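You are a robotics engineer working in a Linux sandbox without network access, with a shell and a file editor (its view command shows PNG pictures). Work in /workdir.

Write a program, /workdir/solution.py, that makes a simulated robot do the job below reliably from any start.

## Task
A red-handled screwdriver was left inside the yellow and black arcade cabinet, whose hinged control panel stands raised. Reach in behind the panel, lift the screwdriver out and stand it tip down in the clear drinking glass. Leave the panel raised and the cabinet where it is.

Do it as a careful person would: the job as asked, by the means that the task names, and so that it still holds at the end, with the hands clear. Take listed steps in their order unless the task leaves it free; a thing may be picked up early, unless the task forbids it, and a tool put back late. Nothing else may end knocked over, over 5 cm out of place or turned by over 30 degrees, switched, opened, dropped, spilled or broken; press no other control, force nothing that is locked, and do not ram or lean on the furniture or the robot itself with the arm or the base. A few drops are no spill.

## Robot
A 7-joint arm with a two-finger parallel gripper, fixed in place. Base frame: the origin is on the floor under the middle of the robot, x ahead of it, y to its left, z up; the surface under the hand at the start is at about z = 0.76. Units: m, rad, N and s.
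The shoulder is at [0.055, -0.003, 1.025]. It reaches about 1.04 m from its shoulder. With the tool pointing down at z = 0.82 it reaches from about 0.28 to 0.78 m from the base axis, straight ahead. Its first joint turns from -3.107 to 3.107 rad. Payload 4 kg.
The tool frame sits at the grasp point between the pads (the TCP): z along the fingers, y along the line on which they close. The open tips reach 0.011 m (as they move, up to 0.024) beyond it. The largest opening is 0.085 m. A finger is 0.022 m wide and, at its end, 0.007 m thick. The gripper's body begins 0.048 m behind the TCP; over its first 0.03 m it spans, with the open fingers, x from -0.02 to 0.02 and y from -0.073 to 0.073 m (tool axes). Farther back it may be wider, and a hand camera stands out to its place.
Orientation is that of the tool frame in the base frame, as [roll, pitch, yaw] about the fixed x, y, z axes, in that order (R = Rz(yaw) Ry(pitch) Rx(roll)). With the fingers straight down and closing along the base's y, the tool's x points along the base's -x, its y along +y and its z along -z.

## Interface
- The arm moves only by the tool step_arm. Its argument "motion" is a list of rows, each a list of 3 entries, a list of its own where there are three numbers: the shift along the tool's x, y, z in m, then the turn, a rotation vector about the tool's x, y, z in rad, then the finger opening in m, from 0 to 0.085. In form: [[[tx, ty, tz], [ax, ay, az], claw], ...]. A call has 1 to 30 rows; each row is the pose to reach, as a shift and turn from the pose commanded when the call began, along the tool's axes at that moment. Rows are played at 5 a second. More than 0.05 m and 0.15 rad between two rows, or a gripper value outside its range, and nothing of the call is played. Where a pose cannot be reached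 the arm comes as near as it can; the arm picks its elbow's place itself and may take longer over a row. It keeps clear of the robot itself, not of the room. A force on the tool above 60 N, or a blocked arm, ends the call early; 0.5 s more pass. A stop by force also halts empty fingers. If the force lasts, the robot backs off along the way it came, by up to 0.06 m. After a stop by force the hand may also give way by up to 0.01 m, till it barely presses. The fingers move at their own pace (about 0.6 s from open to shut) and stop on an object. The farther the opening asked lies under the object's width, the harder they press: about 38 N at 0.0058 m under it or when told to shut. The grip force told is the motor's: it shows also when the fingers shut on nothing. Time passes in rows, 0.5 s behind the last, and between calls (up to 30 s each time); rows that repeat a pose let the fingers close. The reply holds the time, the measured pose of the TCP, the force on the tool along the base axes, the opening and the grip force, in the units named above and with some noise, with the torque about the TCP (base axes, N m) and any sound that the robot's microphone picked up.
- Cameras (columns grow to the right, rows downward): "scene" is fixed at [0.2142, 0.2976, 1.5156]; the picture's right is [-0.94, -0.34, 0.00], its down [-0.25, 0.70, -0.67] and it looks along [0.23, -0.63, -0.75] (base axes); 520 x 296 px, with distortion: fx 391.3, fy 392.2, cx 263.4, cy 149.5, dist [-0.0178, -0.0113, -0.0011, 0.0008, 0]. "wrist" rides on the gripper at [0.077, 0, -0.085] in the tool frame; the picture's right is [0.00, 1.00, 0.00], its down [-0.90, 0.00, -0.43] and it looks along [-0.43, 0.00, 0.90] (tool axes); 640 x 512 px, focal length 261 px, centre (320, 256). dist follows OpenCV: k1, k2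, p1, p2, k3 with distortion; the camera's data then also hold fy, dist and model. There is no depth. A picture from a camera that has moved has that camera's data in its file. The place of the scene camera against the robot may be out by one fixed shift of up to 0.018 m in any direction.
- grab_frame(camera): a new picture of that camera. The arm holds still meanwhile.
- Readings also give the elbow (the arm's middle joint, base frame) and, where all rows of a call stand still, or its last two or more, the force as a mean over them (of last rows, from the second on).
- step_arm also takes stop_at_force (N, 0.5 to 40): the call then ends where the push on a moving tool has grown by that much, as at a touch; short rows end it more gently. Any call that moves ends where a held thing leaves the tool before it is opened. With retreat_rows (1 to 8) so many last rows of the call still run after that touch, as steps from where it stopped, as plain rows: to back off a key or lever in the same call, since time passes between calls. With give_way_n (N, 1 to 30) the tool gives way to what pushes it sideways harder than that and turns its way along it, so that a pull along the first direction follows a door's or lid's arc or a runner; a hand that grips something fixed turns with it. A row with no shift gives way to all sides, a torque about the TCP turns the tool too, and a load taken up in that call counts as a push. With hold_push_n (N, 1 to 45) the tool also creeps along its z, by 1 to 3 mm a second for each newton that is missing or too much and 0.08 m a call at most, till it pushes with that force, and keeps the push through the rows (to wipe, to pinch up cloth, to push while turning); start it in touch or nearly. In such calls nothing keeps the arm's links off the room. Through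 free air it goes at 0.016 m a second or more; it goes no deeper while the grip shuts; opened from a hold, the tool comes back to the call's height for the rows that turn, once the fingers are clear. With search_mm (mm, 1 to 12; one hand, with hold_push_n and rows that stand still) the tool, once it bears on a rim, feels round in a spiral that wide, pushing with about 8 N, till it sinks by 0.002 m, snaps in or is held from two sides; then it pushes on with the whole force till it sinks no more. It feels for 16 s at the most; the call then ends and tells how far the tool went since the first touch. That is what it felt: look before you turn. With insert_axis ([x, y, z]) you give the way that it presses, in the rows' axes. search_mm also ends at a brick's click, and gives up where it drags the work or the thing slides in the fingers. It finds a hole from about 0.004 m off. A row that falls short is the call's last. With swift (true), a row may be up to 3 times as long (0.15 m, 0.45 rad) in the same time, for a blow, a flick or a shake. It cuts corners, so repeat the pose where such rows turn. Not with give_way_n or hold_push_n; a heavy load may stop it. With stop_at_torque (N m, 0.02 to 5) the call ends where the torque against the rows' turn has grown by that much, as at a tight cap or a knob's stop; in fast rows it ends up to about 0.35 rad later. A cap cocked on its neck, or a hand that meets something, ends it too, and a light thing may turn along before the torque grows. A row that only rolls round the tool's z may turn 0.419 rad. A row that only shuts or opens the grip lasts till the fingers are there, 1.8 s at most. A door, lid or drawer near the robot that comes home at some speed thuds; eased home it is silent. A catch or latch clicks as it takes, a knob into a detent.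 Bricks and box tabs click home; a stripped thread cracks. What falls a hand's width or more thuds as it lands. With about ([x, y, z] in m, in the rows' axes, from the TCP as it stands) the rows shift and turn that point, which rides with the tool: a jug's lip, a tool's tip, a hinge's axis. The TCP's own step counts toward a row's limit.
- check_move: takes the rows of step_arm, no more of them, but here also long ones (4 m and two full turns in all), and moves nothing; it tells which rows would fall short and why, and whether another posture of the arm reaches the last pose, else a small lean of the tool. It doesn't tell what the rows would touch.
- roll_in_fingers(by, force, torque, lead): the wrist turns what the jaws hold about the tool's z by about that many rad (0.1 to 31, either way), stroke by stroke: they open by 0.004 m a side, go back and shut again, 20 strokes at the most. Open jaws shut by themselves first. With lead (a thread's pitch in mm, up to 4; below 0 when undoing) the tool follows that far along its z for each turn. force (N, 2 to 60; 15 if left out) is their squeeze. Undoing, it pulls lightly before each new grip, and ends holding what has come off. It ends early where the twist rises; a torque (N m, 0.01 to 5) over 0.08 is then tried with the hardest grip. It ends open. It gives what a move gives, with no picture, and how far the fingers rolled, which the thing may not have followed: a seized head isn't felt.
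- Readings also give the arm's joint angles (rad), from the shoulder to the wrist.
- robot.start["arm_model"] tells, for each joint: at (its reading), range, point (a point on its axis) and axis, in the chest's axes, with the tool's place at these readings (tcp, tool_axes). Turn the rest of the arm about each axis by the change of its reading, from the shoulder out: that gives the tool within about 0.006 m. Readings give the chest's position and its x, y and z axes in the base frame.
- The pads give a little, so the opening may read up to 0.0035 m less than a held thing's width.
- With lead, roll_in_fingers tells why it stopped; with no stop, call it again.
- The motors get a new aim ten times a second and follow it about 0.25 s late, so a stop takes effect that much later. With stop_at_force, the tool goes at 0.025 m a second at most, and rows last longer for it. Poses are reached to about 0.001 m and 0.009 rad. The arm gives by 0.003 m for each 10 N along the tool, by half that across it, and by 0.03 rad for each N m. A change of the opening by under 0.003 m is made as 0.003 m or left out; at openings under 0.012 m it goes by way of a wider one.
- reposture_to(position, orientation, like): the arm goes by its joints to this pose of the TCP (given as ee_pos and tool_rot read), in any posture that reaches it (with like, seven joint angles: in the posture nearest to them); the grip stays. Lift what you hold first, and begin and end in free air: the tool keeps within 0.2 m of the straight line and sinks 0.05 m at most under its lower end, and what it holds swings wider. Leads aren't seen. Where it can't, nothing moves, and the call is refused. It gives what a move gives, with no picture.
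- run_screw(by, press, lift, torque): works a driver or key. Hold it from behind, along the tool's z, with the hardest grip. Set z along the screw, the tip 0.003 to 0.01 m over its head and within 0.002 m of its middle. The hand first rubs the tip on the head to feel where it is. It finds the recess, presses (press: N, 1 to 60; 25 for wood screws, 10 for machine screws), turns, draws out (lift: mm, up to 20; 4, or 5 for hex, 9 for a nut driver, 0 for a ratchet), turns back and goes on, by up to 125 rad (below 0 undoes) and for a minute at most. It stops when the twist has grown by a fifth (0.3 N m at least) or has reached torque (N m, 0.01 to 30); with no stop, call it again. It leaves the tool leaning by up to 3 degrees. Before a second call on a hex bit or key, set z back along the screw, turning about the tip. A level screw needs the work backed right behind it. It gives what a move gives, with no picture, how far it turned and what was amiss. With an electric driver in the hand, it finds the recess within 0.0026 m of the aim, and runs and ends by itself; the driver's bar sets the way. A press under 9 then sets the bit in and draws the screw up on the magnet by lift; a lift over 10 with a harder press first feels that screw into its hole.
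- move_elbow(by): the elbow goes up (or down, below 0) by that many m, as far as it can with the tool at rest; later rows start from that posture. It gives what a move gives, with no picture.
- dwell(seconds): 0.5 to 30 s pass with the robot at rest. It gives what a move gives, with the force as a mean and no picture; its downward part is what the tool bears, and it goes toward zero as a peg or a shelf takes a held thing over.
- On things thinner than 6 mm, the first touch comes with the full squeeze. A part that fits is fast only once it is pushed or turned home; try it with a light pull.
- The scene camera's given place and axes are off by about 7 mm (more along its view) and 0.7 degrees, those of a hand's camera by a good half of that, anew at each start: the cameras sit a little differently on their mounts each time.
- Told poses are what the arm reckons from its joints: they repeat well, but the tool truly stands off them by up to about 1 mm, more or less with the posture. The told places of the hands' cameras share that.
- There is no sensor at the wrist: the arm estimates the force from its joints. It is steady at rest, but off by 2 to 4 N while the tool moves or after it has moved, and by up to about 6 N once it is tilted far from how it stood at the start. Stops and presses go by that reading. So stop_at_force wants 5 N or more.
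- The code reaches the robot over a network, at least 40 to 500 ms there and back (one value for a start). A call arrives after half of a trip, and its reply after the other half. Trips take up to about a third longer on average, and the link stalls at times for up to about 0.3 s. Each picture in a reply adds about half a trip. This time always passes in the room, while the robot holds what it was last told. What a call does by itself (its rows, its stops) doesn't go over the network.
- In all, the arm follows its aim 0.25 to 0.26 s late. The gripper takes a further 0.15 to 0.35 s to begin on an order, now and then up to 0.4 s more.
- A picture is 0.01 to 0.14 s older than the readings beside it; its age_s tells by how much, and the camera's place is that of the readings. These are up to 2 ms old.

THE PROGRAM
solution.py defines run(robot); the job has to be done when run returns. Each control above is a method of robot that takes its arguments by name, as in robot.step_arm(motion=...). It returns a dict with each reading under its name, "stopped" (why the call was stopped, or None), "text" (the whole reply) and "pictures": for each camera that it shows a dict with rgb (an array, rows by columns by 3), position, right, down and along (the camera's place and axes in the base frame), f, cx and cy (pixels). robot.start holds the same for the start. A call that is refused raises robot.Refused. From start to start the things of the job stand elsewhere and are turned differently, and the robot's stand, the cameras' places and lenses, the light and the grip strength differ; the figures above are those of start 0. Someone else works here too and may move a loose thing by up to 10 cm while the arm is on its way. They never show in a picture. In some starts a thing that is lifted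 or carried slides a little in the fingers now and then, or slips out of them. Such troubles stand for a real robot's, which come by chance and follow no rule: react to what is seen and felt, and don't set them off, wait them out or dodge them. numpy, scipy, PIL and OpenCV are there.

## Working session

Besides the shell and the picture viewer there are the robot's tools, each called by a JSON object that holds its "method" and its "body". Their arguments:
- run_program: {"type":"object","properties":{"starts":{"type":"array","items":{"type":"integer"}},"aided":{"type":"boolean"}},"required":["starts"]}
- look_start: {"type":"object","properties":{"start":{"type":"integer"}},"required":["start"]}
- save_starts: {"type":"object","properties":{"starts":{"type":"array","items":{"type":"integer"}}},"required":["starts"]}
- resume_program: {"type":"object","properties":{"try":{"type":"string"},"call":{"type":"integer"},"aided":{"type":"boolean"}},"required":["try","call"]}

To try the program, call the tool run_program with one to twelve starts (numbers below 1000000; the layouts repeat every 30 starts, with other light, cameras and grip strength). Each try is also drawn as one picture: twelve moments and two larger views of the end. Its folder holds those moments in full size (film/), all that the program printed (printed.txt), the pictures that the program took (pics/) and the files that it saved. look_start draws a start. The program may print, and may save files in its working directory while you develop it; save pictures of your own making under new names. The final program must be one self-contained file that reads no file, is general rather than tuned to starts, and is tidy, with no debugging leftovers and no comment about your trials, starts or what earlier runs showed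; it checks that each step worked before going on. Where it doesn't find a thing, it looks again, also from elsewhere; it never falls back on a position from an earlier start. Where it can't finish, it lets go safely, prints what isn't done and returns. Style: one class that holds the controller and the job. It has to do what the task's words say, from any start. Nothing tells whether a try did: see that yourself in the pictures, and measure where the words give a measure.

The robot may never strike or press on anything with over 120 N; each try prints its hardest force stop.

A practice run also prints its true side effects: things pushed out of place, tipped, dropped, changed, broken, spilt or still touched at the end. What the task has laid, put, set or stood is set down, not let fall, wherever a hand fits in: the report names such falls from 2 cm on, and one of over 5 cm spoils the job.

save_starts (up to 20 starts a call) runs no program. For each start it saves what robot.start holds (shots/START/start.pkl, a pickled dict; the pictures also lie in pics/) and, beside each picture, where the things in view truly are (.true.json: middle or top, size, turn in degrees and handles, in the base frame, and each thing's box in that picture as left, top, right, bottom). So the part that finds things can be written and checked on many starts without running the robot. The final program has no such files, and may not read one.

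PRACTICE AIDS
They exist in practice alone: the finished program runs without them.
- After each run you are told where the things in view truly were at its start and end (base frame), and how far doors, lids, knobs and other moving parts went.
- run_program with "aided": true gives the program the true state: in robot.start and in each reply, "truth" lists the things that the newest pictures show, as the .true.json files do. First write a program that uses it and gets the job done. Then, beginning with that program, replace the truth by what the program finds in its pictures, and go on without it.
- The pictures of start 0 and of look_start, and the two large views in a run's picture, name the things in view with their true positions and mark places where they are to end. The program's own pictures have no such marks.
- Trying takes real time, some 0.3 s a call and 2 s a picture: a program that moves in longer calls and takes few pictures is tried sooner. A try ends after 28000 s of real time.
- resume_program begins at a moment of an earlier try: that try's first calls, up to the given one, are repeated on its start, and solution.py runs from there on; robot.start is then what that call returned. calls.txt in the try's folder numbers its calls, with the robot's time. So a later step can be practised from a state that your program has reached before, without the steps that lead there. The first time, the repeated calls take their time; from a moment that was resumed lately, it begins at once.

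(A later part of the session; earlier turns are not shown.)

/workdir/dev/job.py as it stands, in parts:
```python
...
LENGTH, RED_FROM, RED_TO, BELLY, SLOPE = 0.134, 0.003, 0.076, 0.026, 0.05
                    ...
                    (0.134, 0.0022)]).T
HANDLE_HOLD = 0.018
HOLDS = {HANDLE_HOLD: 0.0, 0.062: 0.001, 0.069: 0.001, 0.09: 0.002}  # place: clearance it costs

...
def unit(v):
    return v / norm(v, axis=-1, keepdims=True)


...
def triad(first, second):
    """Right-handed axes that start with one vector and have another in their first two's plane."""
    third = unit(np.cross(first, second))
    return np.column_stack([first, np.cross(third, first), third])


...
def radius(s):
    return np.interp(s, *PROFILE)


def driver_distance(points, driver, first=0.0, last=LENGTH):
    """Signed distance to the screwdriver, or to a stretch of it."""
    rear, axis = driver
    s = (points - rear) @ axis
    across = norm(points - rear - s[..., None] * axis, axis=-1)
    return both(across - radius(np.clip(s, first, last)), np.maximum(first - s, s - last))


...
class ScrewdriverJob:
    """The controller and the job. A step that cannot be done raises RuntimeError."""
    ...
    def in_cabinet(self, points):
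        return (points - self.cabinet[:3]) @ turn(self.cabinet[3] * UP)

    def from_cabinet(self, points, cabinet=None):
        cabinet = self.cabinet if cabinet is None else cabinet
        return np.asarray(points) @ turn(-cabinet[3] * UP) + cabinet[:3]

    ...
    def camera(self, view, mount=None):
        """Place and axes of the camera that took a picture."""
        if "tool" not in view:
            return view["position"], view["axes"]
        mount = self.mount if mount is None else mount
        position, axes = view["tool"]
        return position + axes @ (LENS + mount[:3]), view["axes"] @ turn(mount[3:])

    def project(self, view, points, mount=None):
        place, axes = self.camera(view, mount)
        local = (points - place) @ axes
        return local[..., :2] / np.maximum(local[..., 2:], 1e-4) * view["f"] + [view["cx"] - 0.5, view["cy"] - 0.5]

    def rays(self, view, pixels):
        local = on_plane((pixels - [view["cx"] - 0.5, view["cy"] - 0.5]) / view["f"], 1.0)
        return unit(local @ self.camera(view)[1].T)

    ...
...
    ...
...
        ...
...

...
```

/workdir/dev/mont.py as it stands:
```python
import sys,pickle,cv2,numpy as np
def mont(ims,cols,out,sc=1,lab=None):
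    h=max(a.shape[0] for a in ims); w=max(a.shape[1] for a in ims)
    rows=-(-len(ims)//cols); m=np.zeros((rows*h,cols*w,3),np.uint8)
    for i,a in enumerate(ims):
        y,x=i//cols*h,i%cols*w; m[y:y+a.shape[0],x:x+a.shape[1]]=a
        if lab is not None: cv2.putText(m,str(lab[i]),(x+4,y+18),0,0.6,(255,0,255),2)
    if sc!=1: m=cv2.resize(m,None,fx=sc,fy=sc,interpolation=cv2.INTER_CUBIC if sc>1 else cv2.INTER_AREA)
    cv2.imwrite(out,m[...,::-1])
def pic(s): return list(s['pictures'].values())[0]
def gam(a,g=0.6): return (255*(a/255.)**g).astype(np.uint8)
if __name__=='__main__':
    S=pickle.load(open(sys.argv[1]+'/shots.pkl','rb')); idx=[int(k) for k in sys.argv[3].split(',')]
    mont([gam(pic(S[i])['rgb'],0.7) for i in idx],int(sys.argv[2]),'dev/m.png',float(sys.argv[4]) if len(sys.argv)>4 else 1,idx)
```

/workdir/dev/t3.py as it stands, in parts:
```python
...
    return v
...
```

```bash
        visible = self.shown(view, pixels, reach + 3) & (self.distance(sight).min(axis=1) > 0.0003)
        offsets = np.arange(-reach - 1, reach + 1.01, 0.25)
        strips = pixels[:, None] + offsets[:, None] * normal[:, None]
        profile = sum(sample(gold, strips + k * along[:, None]) for k in (-1, 0, 1)) / 3
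        rise = profile[:, 8:] - profile[:, :-8]
        peak, top = rise.argmax(axis=1), rise.max(axis=1)
        weight = np.maximum(rise - 0.6 * top[:, None], 1e-9) * (abs(np.arange(rise.shape[1]) - peak[:, None]) < 8)
        found = visible & (top > 25) & (peak > 0) & (peak < rise.shape[1] - 1)
        pixels += (weight @ offsets[4:-4] / weight.sum(axis=1))[:, None] * normal
        return model[found], pixels[found], normal[found], found.sum() / max(visible.sum(), 10)

    def fit_cabinet(self, views, reaches):
        """Fit the cabinet's pose and the wrist camera's mount to the edges. Tell whether they match."""
        for reach in reaches:
            edges = [self.find_edges(view, PANEL_EDGES + BODY_EDGES, reach) for view in views]

            def errors(x):
                return np.concatenate([
                    ((self.project(view, self.from_cabinet(model, x[:4]), x[4:]) - pixels) * normal).sum(axis=1)
                    for view, (model, pixels, normal, _) in zip(views, edges)])

            def misfit(x):
                return np.r_[errors(x) / 2, x[2] / 0.002, x[4:7] / 0.005, x[7:] / 0.01]

            x = optimize.least_squares(misfit, np.r_[self.cabinet, self.mount], loss="soft_l1", f_scale=reach / 12,
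                                       x_scale=0.001, max_nfev=30).x
            self.cabinet, self.mount = x[:4], x[4:]
        return np.sum(abs(errors(x)) < 1) > 50 * len(views) and np.median(abs(errors(x))) < 0.5

    def go_to_lookout(self, bearing):
        """Draw the hand in and up, with its camera looking outward."""
        axes = attitude([bearing, 0, 0.7])
        return self.travel((SHOULDER + 0.4 * level(bearing) + 0.21 * UP - axes @ LENS, axes))

    def find_cabinet(self):
        """Find the cabinet from afar, then measure it from above with the camera turned several ways."""
        polar = to_polar(self.pose, self.state["joint angles"][6])
        self.travel(from_polar(np.r_[polar[0], min(polar[1], 0.38), max(polar[2], 1.1), polar[3:]]))
        bearing = azimuth(self.match_paint([self.look("scene")])[:3] - SHOULDER)
        lookouts = []
        for aside in (0, 0.8, -0.8, 1.6, -1.6):
            if not self.go_to_lookout(np.clip(bearing + aside, -1.8, 1.6)):
                continue
            lookouts.append(self.look())
            self.cabinet = self.match_paint(lookouts + [self.look("scene")])
            if any(self.fit_cabinet([view], (8, 4)) for view in lookouts[-1:]) and self.survey_cabinet():
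                return
            self.mount[:] = 0
        raise RuntimeError("the cabinet was not found")

    def survey_cabinet(self):
        views = []
        for aside, eye in ((0, (0, 0.06, 1.15)), (1.3, (0.03, 0.02, 1.12)), (0, (0.05, 0.03, 1.1)), (-1.3, (0.04, 0.08, 1.09))):
            target = self.from_cabinet([0.06, 0.04, 0.85])
            view = self.look_at(target, self.from_cabinet(eye), azimuth(target - SHOULDER) + aside)
            if view:
                views.append(view)
                if not self.fit_cabinet(views, (12, 6, 3)):
                    return False
        return len(views) > 2 and self.fit_cabinet(views, (2.5,))

    # --------------------------------------------------------------- the glass and the table

    def see_glass(self, view):
        """The middle of the glass's rim, a thin dark ring at a known height; None if it doesn't show."""
        grey = cv2.GaussianBlur(view["rgb"].astype(np.float32).mean(axis=2), (0, 0), 0.6) + 10
        lines = np.clip(1 - grey / cv2.morphologyEx(grey, cv2.MORPH_CLOSE, np.ones((7, 7))), 0, 0.15)
        lines[FINGER_ROW:] = 0
        step = 0.002
        plane = np.stack(np.mgrid[-0.45:0.45:step, -0.45:0.45:step], axis=-1) + self.camera(view)[0][:2]
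        off = abs(norm(np.mgrid[-25:26, -25:26], axis=0) * step - RIM_RADIUS)
        ring, beside = off < 0.0015, (off > 0.004) & (off < 0.009)
        votes = cv2.filter2D(sample(lines, self.project(view, on_plane(plane, RIM_HEIGHT))), -1, ring / ring.sum() - beside / beside.sum())
        peaks = np.flatnonzero(votes == ndimage.maximum_filter(votes, 9))
        spokes = np.array([level(a)[:2] for a in np.arange(72) * np.pi / 36])
        radii = RIM_RADIUS + np.arange(-24, 25) * 0.00025
        best = 0.5, None
        for middle in plane.reshape(-1, 2)[peaks[np.argsort(-votes.flat[peaks])[:6]]]:
            for _ in range(2):
                pixels = self.project(view, on_plane(middle + spokes[:, None] * radii[:, None], RIM_HEIGHT))
                profile = sample(grey, pixels) + 1
                dip = 1 - profile[:, 12:-12] / np.minimum(profile[:, :-24], profile[:, 24:])
                seen = self.shown(view, pixels).all(axis=1) & (dip.max(axis=1) > 0.06)
                rim = middle + spokes * radii[12:-12][dip.argmax(axis=1), None]
                if seen.any():
                    middle = optimize.least_squares(lambda c: norm(rim[seen] - c, axis=1) - RIM_RADIUS, middle,
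                                                    loss="cauchy", f_scale=0.0006, x_scale=0.001).x
            share = np.mean(seen & (abs(norm(rim - middle, axis=1) - RIM_RADIUS) < 0.001))
            if share > best[0]:
                best = share, middle
        return best[1]

    def note_table(self, view):
        """Mark where a picture shows the bare white table."""
        pixels = self.project(view, on_plane(MAP, TABLE))
        shown = self.shown(view, pixels)
        rgb = np.stack([sample(cv2.blur(view["rgb"][..., k], (3, 3)), pixels[shown]) for k in range(3)], axis=1) + 1.0
        bright = rgb.mean(axis=1)
        self.bare[shown] |= (bright > 0.7 * np.percentile(bright, 85)) & (np.ptp(rgb, axis=1) < 0.22 * bright)

    def look_down(self, place, height):
        eye = on_plane(place, height)
        return self.look_at(on_plane(place, TABLE + 0.05), eye, azimuth(eye - SHOULDER))

    def search_places(self):
        """Places on the table in front of the cabinet, the nearest to it first."""
        front = self.cabinet[:3] - SHOULDER
        for reach in (max(0.38, norm(front[:2]) - 0.22), 0.38, 0.6):
            for aside in (0.1, 0.7, -0.5):
                yield (SHOULDER + reach * level(min(azimuth(front) + aside, 1.75)))[:2]

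    def find_glass(self):
        """Find the glass, and confirm it in a closer picture."""
        for place in ([] if self.glass is None else [self.glass]) + list(self.search_places()):
            for height in (1.17, 1.11):
                view = self.look_down(place, height)
                found = self.see_glass(view) if view else None
                if view:
                    self.note_table(view)
                if found is None:
                    break
                if norm(found - place) < 0.008:
                    self.glass = found
                    return
                place = found
        raise RuntimeError("the glass was not found")

    # --------------------------------------------------------------- seeing the screwdriver

    def red_outlines(self, view):
        """The outlines of the red patches in a picture, as rays from the camera."""
        rgb = cv2.resize(cv2.GaussianBlur(view["rgb"].astype(np.float32), (0, 0), 0.6), None, fx=2, fy=2)
        r, other = rgb[..., 0], rgb[..., 1:].max(axis=2)
        red = cv2.morphologyEx(r - other, cv2.MORPH_CLOSE, np.ones((7, 7)))
        labels, _ = ndimage.label(cv2.morphologyEx(np.uint8((r - other > 0.36 * r) & (r - other > 30)), cv2.MORPH_CLOSE, np.ones((9, 9))))
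        outlines = []
        for label, box in enumerate(ndimage.find_objects(labels), 1):
            box = tuple(slice(max(0, s.start - 8), s.stop + 8) for s in box)
            core = labels[box] == label
            if core.sum() < 500:
                continue
            near = cv2.dilate(np.uint8(core), np.ones((9, 9)))
            mask = cv2.morphologyEx(near * (red[box] > 0.5 * np.median(red[box][core])), cv2.MORPH_OPEN, np.ones((5, 5)))
            for contour in cv2.findContours(mask, cv2.RETR_EXTERNAL, cv2.CHAIN_APPROX_NONE)[0]:
                if len(contour) > 80:
                    pixels = (contour[::len(contour) // 80, 0] + [box[1].start, box[0].start] - 0.5) / 2
                    outlines.append(self.rays(view, pixels))
        return outlines

    def fit_driver(self, view, rays, guess, prior):
        """Fit the handle to an outline, with prior(driver) as further misfits. Gives a merit and the driver."""
        place, middle = self.camera(view)[0], guess[0] + 0.04 * guess[1]
        across = triad(guess[1], middle - place)[:, 1:]
        depths = (rays @ (middle - place))[:, None] + np.arange(-0.05, 0.05, 0.0008)
        points = place + depths[..., None] * rays[:, None]
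        pixel = max(norm(middle - place) / view["f"], 0.0006)

        def driver(x):
            axis = unit(guess[1] + across @ x[3:] / 0.04)
            return middle + x[:3] - 0.04 * axis, axis

        def errors(x):
            return driver_distance(points, driver(x), RED_FROM, RED_TO).min(axis=1) / pixel

        x = np.zeros(5)
        for softness in (3.0, 0.6):
            x = optimize.least_squares(lambda y: np.r_[errors(y), prior(driver(y))], x, loss="cauchy", f_scale=softness,
                                       x_scale=0.001, max_nfev=20, xtol=1e-3).x
        rear, axis = driver(x)
        nearest = points[np.arange(len(rays)), driver_distance(points, (rear, axis)).argmin(axis=1)]
        matched = abs(errors(x)) < 1.2
        covered = np.ptp((nearest[matched] - rear) @ axis) / RED_TO if matched.any() else 0.0
        return matched.mean() * min(1.0, covered / 0.8), (rear, axis)

    def see_driver(self, view):
        """The screwdriver lying in the cabinet or on the table; None if it doesn't show."""
        place, best = self.camera(view)[0], (0.55, None)
        for rays in self.red_outlines(view):
            if rays[:, 2].max() > -0.3:
                continue
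            for floor in (CABINET_FLOOR + self.cabinet[2], TABLE):
                height = floor + radius(BELLY)
                outline = place + rays * ((height - place[2]) / rays[:, 2:])
                u, v, _ = self.in_cabinet(outline.mean(axis=0))
                if 0 < u < 0.22 and abs(v) < 0.17:
                    break
            middle = outline.mean(axis=0)
            axes = np.linalg.svd(outline - middle, full_matrices=False)[2]
            length, width, _ = np.ptp(outline @ axes.T, axis=0)
            if not (0.04 < length < 0.11 and 0.014 < width < 0.045):
                continue

            def lying(driver):
                return [(driver[0][2] + BELLY * driver[1][2] - height) / 0.001, (driver[1][2] + SLOPE) / 0.02]

            for axis in (axes[0], -axes[0]):
                axis = unit(axis - SLOPE * UP)
                best = max(best, self.fit_driver(view, rays, (middle - 0.037 * axis, axis), lying), key=lambda b: b[0])
        return best[1]

    def see_near(self, view, expected, slack):
        """The screwdriver about where it is expected, lying or not; None if it doesn't show there."""
        rear, axis = expected
        toward = unit(rear + 0.04 * axis - self.camera(view)[0])

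        def prior(driver):
            return np.r_[driver[0] - rear, driver[0] - rear + LENGTH * (driver[1] - axis)] / slack

        fits = [self.fit_driver(view, rays, expected, prior) for rays in self.red_outlines(view)
                if unit(rays.mean(axis=0)) @ toward > 0.93]
        return max([(0.5, None)] + fits, key=lambda fit: fit[0])[1]

    def find_driver(self, likely):
        """Look for the screwdriver where it is likely to be, then in the cabinet, then over the table."""
        places = [(p[:2], 1.06) for p in likely]
        places += [(self.from_cabinet([0.06, v, 0])[:2], 1.1) for v in (0.04, -0.05, 0.11)]
        for place, height in places + [(p, 1.17) for p in self.search_places()]:
            view = self.look_down(place, height)
            driver = self.see_driver(view) if view else None
            if driver:
                return driver
        raise RuntimeError("the screwdriver was not found")

    # ------------------------------------------------------------------------------ grasping

    @staticmethod
    def grasp_pose(driver, hold, angles, gap):
        """Pose and opening for a grasp at that place, turned by (skew, roll, pitch), the tips just off the floor."""
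        rear, axis = driver
        axes = attitude(np.add(angles, [azimuth(axis), 0, 0]))
        s = np.linspace(0, LENGTH, 68)
        local, r = np.outer(s - hold, axis @ axes), radius(s)
        between = abs(local[:, 0]) < PAD + r * abs(axis @ axes[:, 1])
        low, high = (local[:, 1] - r)[between].min(), (local[:, 1] + r)[between].max()
        claw = min(high - low + 2 * gap, WIDEST)
        middle = rear + hold * axis + axes[:, 1] * (low + high) / 2
        lowest = min(finger_tip(w) * axes[2, 2] - PAD * abs(axes[2, 0]) - (w / 2 + 0.007) * abs(axes[2, 1])
                     for w in (claw, 2 * radius(hold)))
        floor = rear[2] + BELLY * axis[2] - radius(BELLY)
        advance = (floor + 0.0015 - lowest - middle[2]) / axes[2, 2]
        return (middle + advance * axes[:, 2], axes), claw, finger_tip(0) + advance

    def plan_grasp(self, driver):
        """The best hold, its angles and its gap; the end of the handle if there is room."""
        def cost(angles, hold, gap):
            pose, claw, depth = self.grasp_pose(driver, hold, angles, gap)
            room = min(self.clearance(pose, self.body(claw)), 0.015)
            awkward = 0.002 * abs(np.sin(angles[0])) + 0.002 * abs(angles[1]) + 0.001 * abs(angles[2] - 0.7)
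            return HOLDS[hold] + awkward + strain(pose) + 2 * max(0, 0.004 - depth) - room

        options = []
        for hold, gap, flip in [(HANDLE_HOLD, 0.009, 0)] + [(h, 0.0045, f) for f in (0, np.pi) for h in HOLDS]:
            bounds = [(flip - 0.56, flip + 0.56), (-0.35, 0.35), (-0.6, 0.75)]
            fit = optimize.differential_evolution(cost, bounds, (hold, gap), maxiter=30, popsize=10, seed=0, polish=False)
            options.append((fit.fun, hold, fit.x, gap))
            if fit.fun < -0.01:
                break
        return min(options, key=lambda option: option[0])[1:]

    def way_out(self, start, angles, body, top, driver=None):
        """Poses from a grasp upward, bent to keep the body clear of everything, the driver included if given."""
        heights = start[2] + np.r_[np.arange(8) * 0.005, np.arange(0.04, top - start[2], 0.01)]
        scale, rises = np.array([1000, 1000, 100, 100, 100]), 1000 * np.diff(heights)[:, None]
        first = np.r_[start[:2], angles] * scale

        def distance(points):
            others = self.distance(points)
            return 1000 * (others if driver is None else np.minimum(others, 3 * driver_distance(points, driver)))

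        def unpack(y):
            x = np.vstack([first, y.reshape(-1, 5)])
            return x, np.column_stack([x[:, :2] / 1000, heights]), attitude(x[:, 2:] / 100)

        def cost(y):
            x, places, axes = unpack(y)
            levers = body @ axes.transpose(0, 2, 1)
            crowding = np.exp(-distance(levers + places[:, None]) / 0.7)
            total = crowding.sum(axis=1)
            nearness = 10 * total ** (0.7 / 4)
            i, k = np.nonzero(crowding > 1e-3 * total[:, None])
            close = levers[i, k] + places[i]
            push = np.column_stack([distance(close - e) - distance(close + e) for e in 0.0005 * np.eye(3)]) / 0.001
            push *= (crowding[i, k] * nearness[i] / total[i] / 4)[:, None]
            arm = places - WRIST * axes[:, :, 2] - SHOULDER
            stretch = 1000 * np.maximum(norm(arm, axis=1) - REACH, 0)
            force = 100 * stretch[:, None] * unit(arm)
            torque = np.cross(-WRIST * axes[:, :, 2], force)
            np.add.at(force, i, push)
            np.add.at(torque, i, np.cross(levers[i, k], push))
            ahead = np.array([level(a) for a in x[:, 2] / 100])
            gradient = np.column_stack([force[:, :2], torque[:, 2], (torque * ahead).sum(axis=1),
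                                        (torque * axes[:, :, 1]).sum(axis=1)]) / scale
            slant = np.diff(x, axis=0) / rises
            gradient[1:] += 0.3 * slant
            gradient[:-1] -= 0.3 * slant
            return nearness.sum() + 0.05 * stretch @ stretch + 0.15 * np.sum(slant ** 2 * rises), gradient[1:].ravel()

        fit = optimize.minimize(cost, np.tile(first, len(rises)), jac=True, method="L-BFGS-B",
                                options={"maxiter": 60, "ftol": 1e-4})
        return list(zip(*unpack(fit.x)[1:]))

    def holding(self):
        """Whether the screwdriver is still between the fingers."""
        if self.held is not None and self.state["opening"] < 0.0012:
            self.held = None
        return self.held is not None

    def pick_up(self, driver):
        """Grasp the screwdriver and lift it clear. Gives where it was seen instead if it lay elsewhere."""
        hold, angles, gap = self.plan_grasp(driver)
        (position, axes), claw, _ = self.grasp_pose(driver, hold, angles, gap)
        angles = angles + [azimuth(driver[1]), 0, 0]
        top = 1.04 if self.distance(position + np.outer(span(0, 0.2, 0.02), UP)).min() < FAR else position[2] + 0.14
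        way = self.way_out(position, angles, self.body(claw), top, driver)
        if min(self.clearance(pose, self.body(claw)) for pose in way) < 0.002:
            raise RuntimeError("there is no room to grasp the screwdriver")
        self.set_claw(claw)
        if not self.travel(way[-1]):
            return None
        if not self.follow(way[:11:-1], guard=8):
            return self.back_out(way)
        seen = self.see_driver(self.look())
        if seen is None or max(norm((seen[0] - driver[0] + s * (seen[1] - driver[1]))[:2]) for s in (0, RED_TO)) > 0.002:
            self.back_out(way)
            return seen
        if not self.follow(way[11:2:-1], guard=8) or not self.follow(way[2::-1], guard=8):
            if self.pose[0][2] > position[2] + 0.004:
                return self.back_out(way)
        self.set_claw(0.0)
        if abs(self.state["opening"] - 2 * radius(hold)) > 0.006 or self.state["opening"] < 0.0012:
            self.set_claw(claw)
            return self.back_out(way)
        position, axes = self.measured_pose()
        axis = unit(driver[1] @ axes * [1, 0, 1])
        self.held = (driver[0] + hold * driver[1] - position) @ axes * [1, 0, 1] - hold * axis, axis
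        self.follow(self.way_out(way[0][0], angles, self.body(), top)[1:], guard=10)
        return None

    def back_out(self, way):
        self.follow([pose for pose in way if pose[0][2] > self.pose[0][2]], guard=15)

    def check_hold(self, view):
        """Measure how the screwdriver sits in the fingers."""
        position, axes = view["tool"]
        seen = self.see_near(view, (position + axes @ self.held[0], axes @ self.held[1]), 0.005)
        if seen:
            self.held = (seen[0] - position) @ axes, seen[1] @ axes
        return seen is not None

    # ------------------------------------------------------------------------- laying it down

    def plan_lay_down(self):
        """A pose that lays the held screwdriver on bare table, where its handle can be taken; None if none."""
        labels, _ = ndimage.label(ndimage.binary_opening(self.bare, iterations=3))
        around = labels[(norm(MAP - self.glass, axis=2) < 0.15) & (labels > 0)]
        if not around.size:
            return None
        room = ndimage.distance_transform_edt(labels == np.bincount(around).argmax()) * MAP_STEP
        body, (rear, axis) = self.body(), self.held
        flat = triad(unit(level(0) - SLOPE * UP), -UP) @ triad(axis, UP).T
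        height = TABLE + 0.0005 - (body @ flat[2]).min()
        places = MAP[::4, ::4][room[::4, ::4] > 0.04]
        headings = np.arange(24) * np.pi / 12
        costs = []
        for heading in headings:
            stations = places[:, None] + np.outer(span(-HANDLE_HOLD, LENGTH - HANDLE_HOLD, 0.03), level(heading)[:2])
            margin = np.minimum(sample(room.T, (stations + 1) / MAP_STEP), norm(stations - self.glass, axis=2) - 0.07).min(axis=1)
            costs.append(0.1 * norm(places - self.pose[0][:2], axis=1) - np.minimum(margin, 0.1) + (margin < 0.03))
        best = 0.5, None
        for h, p in zip(*np.unravel_index(np.argsort(costs, axis=None), np.shape(costs))):
            if costs[h][p] >= best[0]:
                break
            axes = turn(headings[h] * UP) @ flat
            pose = on_plane(places[p] - (axes @ (rear + HANDLE_HOLD * axis))[:2], height), axes
            regrasp = on_plane(places[p], TABLE + 0.025), attitude([headings[h], 0, 0.7])
            cost = costs[h][p] + 10 * sum(strain(raised(q, by)) for q in (pose, regrasp) for by in (0, 0.14))
            if cost < best[0]:
                cost += 5 * sum(max(0, 0.05 - self.clearance(q, body)) for q in (pose, regrasp))
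                best = min(best, (cost, pose), key=lambda option: option[0])
        return best[1]

    def lay_down(self):
        """Lay the held screwdriver on the table, and give the place."""
        places = self.search_places()
        for _ in range(6):
            pose = self.plan_lay_down()
            if pose is None:
                view = self.look_down(next(places), 1.17)
                if view:
                    self.note_table(view)
                continue
            arrived = self.travel(raised(pose, 0.2))
            if not self.holding():
                return self.pose[0]
            view, before = self.look(), self.held
            glass = self.see_glass(view)
            self.glass = self.glass if glass is None else glass
            self.check_hold(view)
            slid = norm(driver_points(self.held) - driver_points(before), axis=1).max() > 0.008
            if not arrived or slid or self.clearance(pose, self.body()) < 0.02:
                continue
            if self.follow([raised(pose, 0.025)]):
                self.follow([pose], guard=6)
            place = self.pose[0]
            if self.holding():
                self.set_claw(self.state["opening"] + 0.022)
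            self.held = None
            self.follow([raised(self.pose, 0.1)])
            return place
        raise RuntimeError("no place was reached to lay the screwdriver down")

    # ----------------------------------------------------------------- standing it in the glass

    def plan_insertion(self):
        """Poses over and in the glass, the tip on the bottom and the handle next to the rim; None if none fits."""
        rear, axis = self.held
        hand, best = hand_points(45), (1.0, None)
        for bearing in np.arange(36) * np.pi / 18:
            lean = level(bearing)
            pointing = -np.cos(0.42) * UP - np.sin(0.42) * lean
            axes = triad(pointing, lean) @ triad(axis, UP).T
            inside = on_plane(self.glass, GLASS_BOTTOM) - 0.014 * lean - axes @ (rear + LENGTH * axis), axes
            over = inside[0] + 0.014 * lean + 0.11 * UP, axes
            if self.clearance(inside, hand) > 0.006:
                cost = strain(inside) + strain(over) + 0.002 * abs(posture(inside)[2])
                cost += max(0, 0.04 - self.clearance(over, hand)) + max(0, 0.04 - self.clearance(inside, hand[hand[:, 2] < -0.06]))
                best = min(best, (cost, (over, inside)), key=lambda option: option[0])
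        return best[1]

    def stand_in_glass(self):
        """Lower the screwdriver into the glass and let go. Gives how it was left there, or None."""
        for _ in range(5):
            plan = self.plan_insertion()
            if plan is None:
                return None
            over, inside = plan
            arrived = self.travel(over)
            if not self.holding():
                return None
            view = self.look()
            glass = self.see_glass(view)
            if glass is None:
                self.find_glass()
                continue
            self.glass = glass
            if not self.check_hold(view):
                return None
            plan = self.plan_insertion()
            if not arrived or plan is None or norm(plan[0][0] - over[0]) > 0.02:
                continue
            over, inside = plan
            self.follow([over, inside], guard=6)
            if not self.holding():
                return None
            if self.pose[0][2] > inside[0][2] + 0.012:
                self.follow([over], guard=15)
                continue
            position, axes = self.pose
            left = position + axes @ self.held[0], axes @ self.held[1]
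            self.set_claw(0.045)
            self.held = None
            self.follow([raised(self.pose, 0.08)], guard=10)
            return left
        return None

    def stands_in_glass(self, expected):
        """Whether a new picture shows the screwdriver tip down in the glass."""
        seen = self.see_near(self.look(), expected, 0.01)
        if seen is None:
            return False
        tip = seen[0] + LENGTH * seen[1]
        return seen[1][2] < -0.7 and norm(tip[:2] - self.glass) < RIM_RADIUS and tip[2] < GLASS_BOTTOM + 0.025

    # ------------------------------------------------------------------------------- the job

    def move_driver(self):
        driver, likely = None, []
        for _ in range(10):
            driver = self.pick_up(driver or self.find_driver(likely))
            if not self.holding():
                continue
            left = self.stand_in_glass()
            if left and self.stands_in_glass(left):
                return
            likely = [self.lay_down() if self.holding() else self.pose[0]]
        raise RuntimeError("the screwdriver could not be brought into the glass")

    def run(self):
        try:
            self.set_claw(0.04)
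            self.find_cabinet()
            self.find_glass()
            self.move_driver()
            print("The screwdriver stands tip down in the glass.")
        except (RuntimeError, self.robot.Refused) as problem:
            print(f"Not done: {problem}.")


def run(robot):
    ScrewdriverJob(robot).run()
EOF
cat > dev/t3.py <<'EOF'
import sys,time,pickle; sys.path.insert(0,'dev')
from job import *
from coarse import PIV
np.set_printoptions(precision=4,suppress=True,linewidth=200)
class Fake:
    start=pickle.load(open('shots/0/start.pkl','rb'))
def mk(s,cam='wrist'):
    v=dict(s['pictures'][cam]); v['axes']=np.column_stack([v['right'],v['down'],v['along']])
    if cam=='wrist': v['tool']=np.array(s['ee_pos']),v['axes']@LENS_AXES.T
    return v
if __name__=='__main__':
    t=time.time(); J=ScrewdriverJob(Fake); print('init',time.time()-t,len(hand_points(40)))
    S=pickle.load(open('runs/007_start0/shots.pkl','rb')); V=[mk(s) for s in S]
    t=time.time(); J.cabinet=J.match_paint([V[14],mk(Fake.start,'scene')]); print(J.cabinet,time.time()-t)
    for ids in ([14],[1],[1,5],[1,5,11],range(13)):
        t=time.time(); ok=J.fit_cabinet([V[i] for i in ids],(12,6,3)); print(ids,ok,J.cabinet,J.mount,time.time()-t)
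    for i in range(16):
        t=time.time(); g=J.see_glass(V[i]); t1=time.time(); d=J.see_driver(V[i]); print(i,g,d and (J.in_cabinet(d[0]),np.degrees(azimuth(d[1])).round(1),d[1][2].round(3)),'%.1f %.1f'%(t1-t,time.time()-t1))
    for s in pickle.load(open('runs/008_start0/shots.pkl','rb'))[:3]:
        d=J.see_driver(mk(s)); print(d and (J.in_cabinet(d[0]),np.degrees(azimuth(d[1])).round(1),d[1][2].round(3)))
EOF
python dev/t3.py
```

```text
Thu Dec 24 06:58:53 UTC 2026
init 1.3011794090270996 3216
[ 0.615  -0.313   0.      0.5376] 4.996091365814209
[14] True [ 0.6167 -0.3003 -0.0002  0.5185] [ 0.0014  0.0003 -0.0005  0.0009  0.002  -0.001 ] 0.038173675537109375
[1] True [ 0.6155 -0.3008 -0.0001  0.5209] [ 0.0003  0.     -0.0008 -0.0001  0.0011 -0.    ] 0.031909942626953125
[1, 5] True [ 0.615  -0.2996 -0.0001  0.5196] [ 0.0002 -0.0004 -0.0011  0.001  -0.001  -0.0001] 0.059044599533081055
[1, 5, 11] True [ 0.6154 -0.2997  0.0002  0.5223] [ 0.0007 -0.0006 -0.0014  0.0006 -0.0001 -0.0016] 0.07903337478637695
range(0, 13) True [ 0.6156 -0.3    -0.0007  0.5249] [ 0.0001 -0.0003 -0.001   0.0017 -0.0004 -0.0049] 0.32154154777526855
0 None (array([0.0223, 0.0689, 0.7644]), np.float64(-4.0), np.float64(0.291)) 0.1 0.8
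1 None (array([0.0154, 0.0681, 0.7828]), np.float64(-0.9), np.float64(-0.051)) 0.1 1.0
2 None (array([0.0136, 0.0697, 0.7825]), np.float64(-1.1), np.float64(-0.049)) 0.1 0.6
3 None (array([0.017 , 0.0761, 0.7684]), np.float64(-1.2), np.float64(-0.052)) 0.1 0.6
4 None (array([0.015 , 0.0704, 0.785 ]), np.float64(-0.9), np.float64(-0.051)) 0.1 0.2
5 None (array([0.0143, 0.0654, 0.7844]), np.float64(-0.9), np.float64(-0.048)) 0.1 0.3
6 None (array([0.0174, 0.0641, 0.7944]), np.float64(-4.2), np.float64(-0.194)) 0.1 1.0
7 None (array([0.0192, 0.0649, 0.799 ]), np.float64(-7.2), np.float64(-0.204)) 0.1 0.7
8 None (array([0.019 , 0.0661, 0.8009]), np.float64(-5.3), np.float64(-0.257)) 0.1 0.5
9 None (array([0.0189, 0.0669, 0.8025]), np.float64(-4.8), np.float64(-0.285)) 0.1 0.9
10 None (array([0.0169, 0.0627, 0.7755]), np.float64(-0.9), np.float64(-0.052)) 0.1 0.6
11 [ 0.3935 -0.0712] (array([0.0158, 0.0664, 0.7834]), np.float64(-1.2), np.float64(-0.047)) 0.1 0.5
12 None (array([0.0179, 0.0646, 0.7895]), np.float64(-2.8), np.float64(-0.207)) 0.1 0.2
13 [ 0.3928 -0.0712] (array([ 0.1603, -0.4473,  0.7853]), np.float64(-52.5), np.float64(-0.301)) 0.1 1.1
14 None (array([ 0.0195, -0.164 ,  0.7703]), np.float64(-53.7), np.float64(0.096)) 0.1 0.4
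15 None (array([ 0.0828, -0.2597,  0.7753]), np.float64(131.6), np.float64(-0.079)) 0.1 1.0
(array([0.0128, 0.0735, 0.7801]), np.float64(-1.6), np.float64(-0.047))
(array([0.0095, 0.0736, 0.7866]), np.float64(-0.8), np.float64(-0.054))
(array([0.0084, 0.0747, 0.7901]), np.float64(-1.3), np.float64(-0.013))
```

```bash
cd /workdir; cat > dev/t4.py <<'EOF'
from t3 import *
from mont import *
J=ScrewdriverJob(Fake); S=pickle.load(open('runs/007_start0/shots.pkl','rb')); V=[mk(s) for s in S]
J.cabinet=np.array([.6155,-.3,0,.5236]); J.fit_cabinet(V[:13],(6,3))
V+=[mk(s) for s in pickle.load(open('runs/008_start0/shots.pkl','rb')) if 'wrist' in s['pictures']]
D=(J.from_cabinet([0.014,0.066,0.7965]),unit(np.array([1,0,-.05])))
ims=[]
for i in (1,5,9,17,18,22):
    v=V[i]; c=J.project(v,D[0]+0.05*D[1]) if i<22 else np.array([320,350]); h=50 if i<17 else 100; sc=250//h; x0,y0=(c-h).astype(int); a=cv2.resize(gam(v['rgb'][y0:y0+2*h,x0:x0+2*h],0.8),None,fx=sc,fy=sc,interpolation=cv2.INTER_NEAREST)
    f=lambda q:tuple(((q-[x0,y0]+.5)*sc).astype(int).tolist())
    for r in J.red_outlines(v):
        for q in J.project(v,J.camera(v)[0]+r): cv2.circle(a,f(q),1,(0,255,0),-1)
    side=unit(np.cross(D[1],D[0]-J.camera(v)[0]))
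    for s in np.arange(0,.134,.003):
        for k in (1,-1): cv2.circle(a,f(J.project(v,D[0]+s*D[1]+k*side*radius(s))),1,(0,200,255),-1)
    ims.append(a)
mont(ims,3,'dev/m.png')
EOF
python dev/t4.py
```

```text
(no output)
```

View /workdir/dev/m.png

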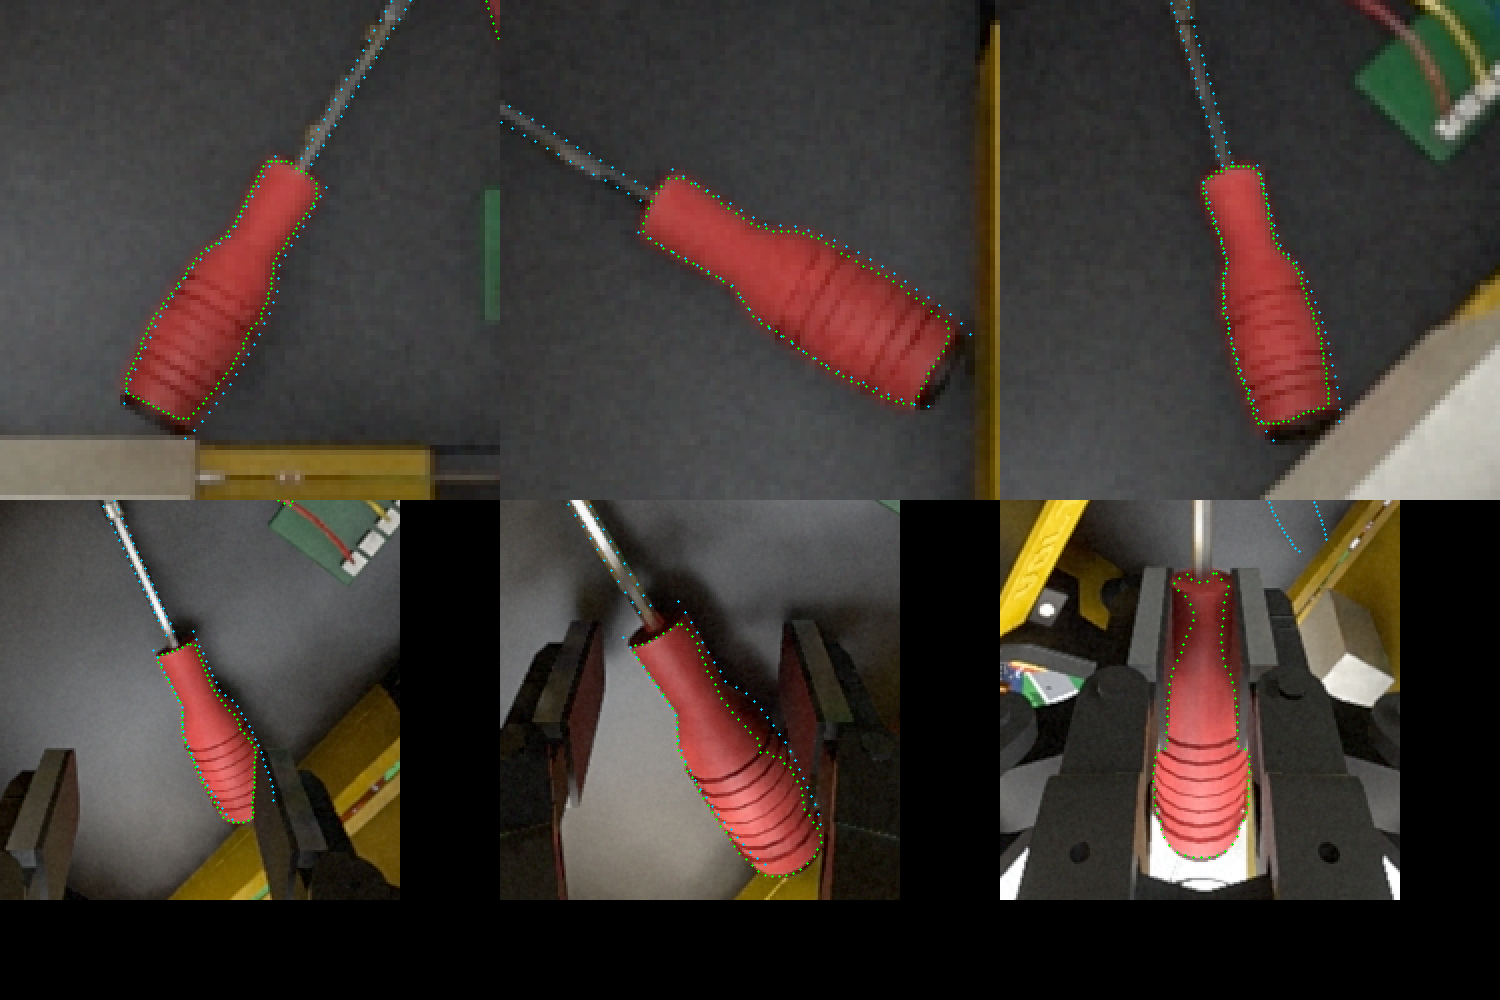

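```bash
cd /workdir; python - <<'EOF'
import re
s=open('dev/job.py').read()
a=s.index('    def red_outlines'); b=s.index('    def see_driver')
s=s[:a]+'''    def red_outlines(self, view):
        """The outlines of the red patches in a picture, as rays from the camera."""
        rgb = cv2.resize(cv2.GaussianBlur(view["rgb"].astype(np.float32), (0, 0), 0.6), None, fx=2, fy=2)
        red = rgb[..., 0] - rgb[..., 1:].max(axis=2)
        disc = [cv2.getStructuringElement(cv2.MORPH_ELLIPSE, (size, size)) for size in (5, 7, 9)]
        core = np.uint8((red > 0.4 * rgb[..., 0]) & (red > 15))
        red = cv2.morphologyEx(red, cv2.MORPH_CLOSE, disc[1])
        mask = cv2.dilate(core, disc[1]) * (red > 0.5 * cv2.dilate(red, disc[2]))
        mask = cv2.morphologyEx(cv2.morphologyEx(mask, cv2.MORPH_CLOSE, disc[2]), cv2.MORPH_OPEN, disc[2])
        return [self.rays(view, (contour[::len(contour) // 80, 0] - 0.5) / 2)
                for contour in cv2.findContours(mask, cv2.RETR_EXTERNAL, cv2.CHAIN_APPROX_NONE)[0] if len(contour) > 100]

    def fit_driver(self, view, rays, guess, prior):
        """Fit the handle to an outline, with prior(driver) as further misfits. Gives a merit and the driver."""
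        place, middle = self.camera(view)[0], guess[0] + 0.04 * guess[1]
        across = triad(guess[1], middle - place)[:, 1:]
        depths = (rays @ (middle - place))[:, None] + np.arange(-0.05, 0.05, 0.0008)
        points = place + depths[..., None] * rays[:, None]
        pixel = norm(middle - place) / view["f"]

        def driver(x):
            axis = unit(guess[1] + across @ x[3:] / 0.04)
            return middle + x[:3] - 0.04 * axis, axis

        def errors(x):
            return (driver_distance(points, driver(x), RED_FROM, RED_TO).min(axis=1) + SHRINK * pixel) / max(pixel, 0.0006)

        x = np.zeros(5)
        for soft in (4.0, 0.8):
            x = optimize.least_squares(lambda y: np.r_[soft * np.arctan(errors(y) / soft), prior(driver(y))], x,
                                       x_scale=0.001, max_nfev=20, xtol=1e-3).x
        rear, axis = driver(x)
        nearest = points[np.arange(len(rays)), driver_distance(points, (rear, axis)).argmin(axis=1)]
        matched = abs(errors(x)) < 1.0
        covered = np.ptp((nearest[matched] - rear) @ axis) / RED_TO if matched.any() else 0.0
        return matched.mean() * min(1.0, covered / 0.8), (rear, axis)

'''+s[b:]
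s=s.replace('HANDLE_HOLD = 0.018\n','SHRINK = 0.3  # pixels by which its red outline lies inside the true one\nHANDLE_HOLD = 0.018\n')
open('dev/job.py','w').write(s)
EOF
cat > dev/t5.py <<'EOF'
from t3 import *
import job
J=ScrewdriverJob(Fake); S=pickle.load(open('runs/007_start0/shots.pkl','rb')); V=[mk(s) for s in S]
J.cabinet=np.array([.6155,-.3,0,.5236]); J.fit_cabinet(V[:13],(6,3))
V=V[:13]+[mk(s) for s in pickle.load(open('runs/008_start0/shots.pkl','rb')) if 'wrist' in s['pictures']][:3]
D=(J.from_cabinet([0.014,0.066,0.7965]),unit(np.array([1,0,-.05]))); data=[]
for v in V:
    c=J.camera(v)[0]; m=D[0]+.04*D[1]; o=[r for r in J.red_outlines(v) if unit(r.mean(0))@unit(m-c)>0.995]
    if o: r=o[0]; data.append((c+((r@(m-c))[:,None]+np.arange(-.05,.05,.0005))[...,None]*r[:,None],norm(m-c)/261))
print(len(data))
K=np.array([0,.003,.012,.022,.032,.04,.045,.05,.055,.065,.076]); r0=radius(K)
def res(x):
    job.PROFILE=np.array([K,r0+x[7:]]); d=(D[0]+x[:3],unit(D[1]+[0,x[3]*20,x[4]*20]))
    return [driver_distance(P,d,0.003,0.076+x[5]).min(1)/px+x[6]*1000 for P,px in data]
x=optimize.least_squares(lambda x:np.r_[np.concatenate(res(x)),x[7:]/0.003],np.zeros(7+len(K)),loss='cauchy',f_scale=0.5,x_scale=1e-3,max_nfev=40).x
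print(J.in_cabinet(D[0]+x[:3]),x[3:5]*20,'len',x[5],'shrink',x[6]*1000,'\n',K,'\n',r0+x[7:]); print([(np.median(r).round(2),np.mean(abs(r)<1).round(2)) for r in res(x)].__repr__().replace('np.float64',''))
EOF
python dev/t5.py; python dev/t4.py
```

```text
16
[0.0145 0.0672 0.7969] [-0.0096  0.0121] len -0.0023621162371680092 shrink 0.376189238323428 
 [0.    0.003 0.012 0.022 0.032 0.04  0.045 0.05  0.055 0.065 0.076] 
 [0.009  0.0108 0.012  0.0126 0.0122 0.0119 0.0103 0.0077 0.0073 0.008  0.008 ]
[((-0.01), (0.83)), ((0.02), (1.0)), ((-0.04), (0.94)), ((-0.16), (0.83)), ((0.07), (1.0)), ((-0.07), (1.0)), ((0.07), (0.89)), ((0.18), (0.88)), ((0.06), (0.88)), ((-0.01), (0.93)), ((-0.02), (0.94)), ((0.08), (1.0)), ((-0.06), (0.93)), ((0.01), (0.74)), ((-0.71), (0.66)), ((2.04), (0.11))]
```

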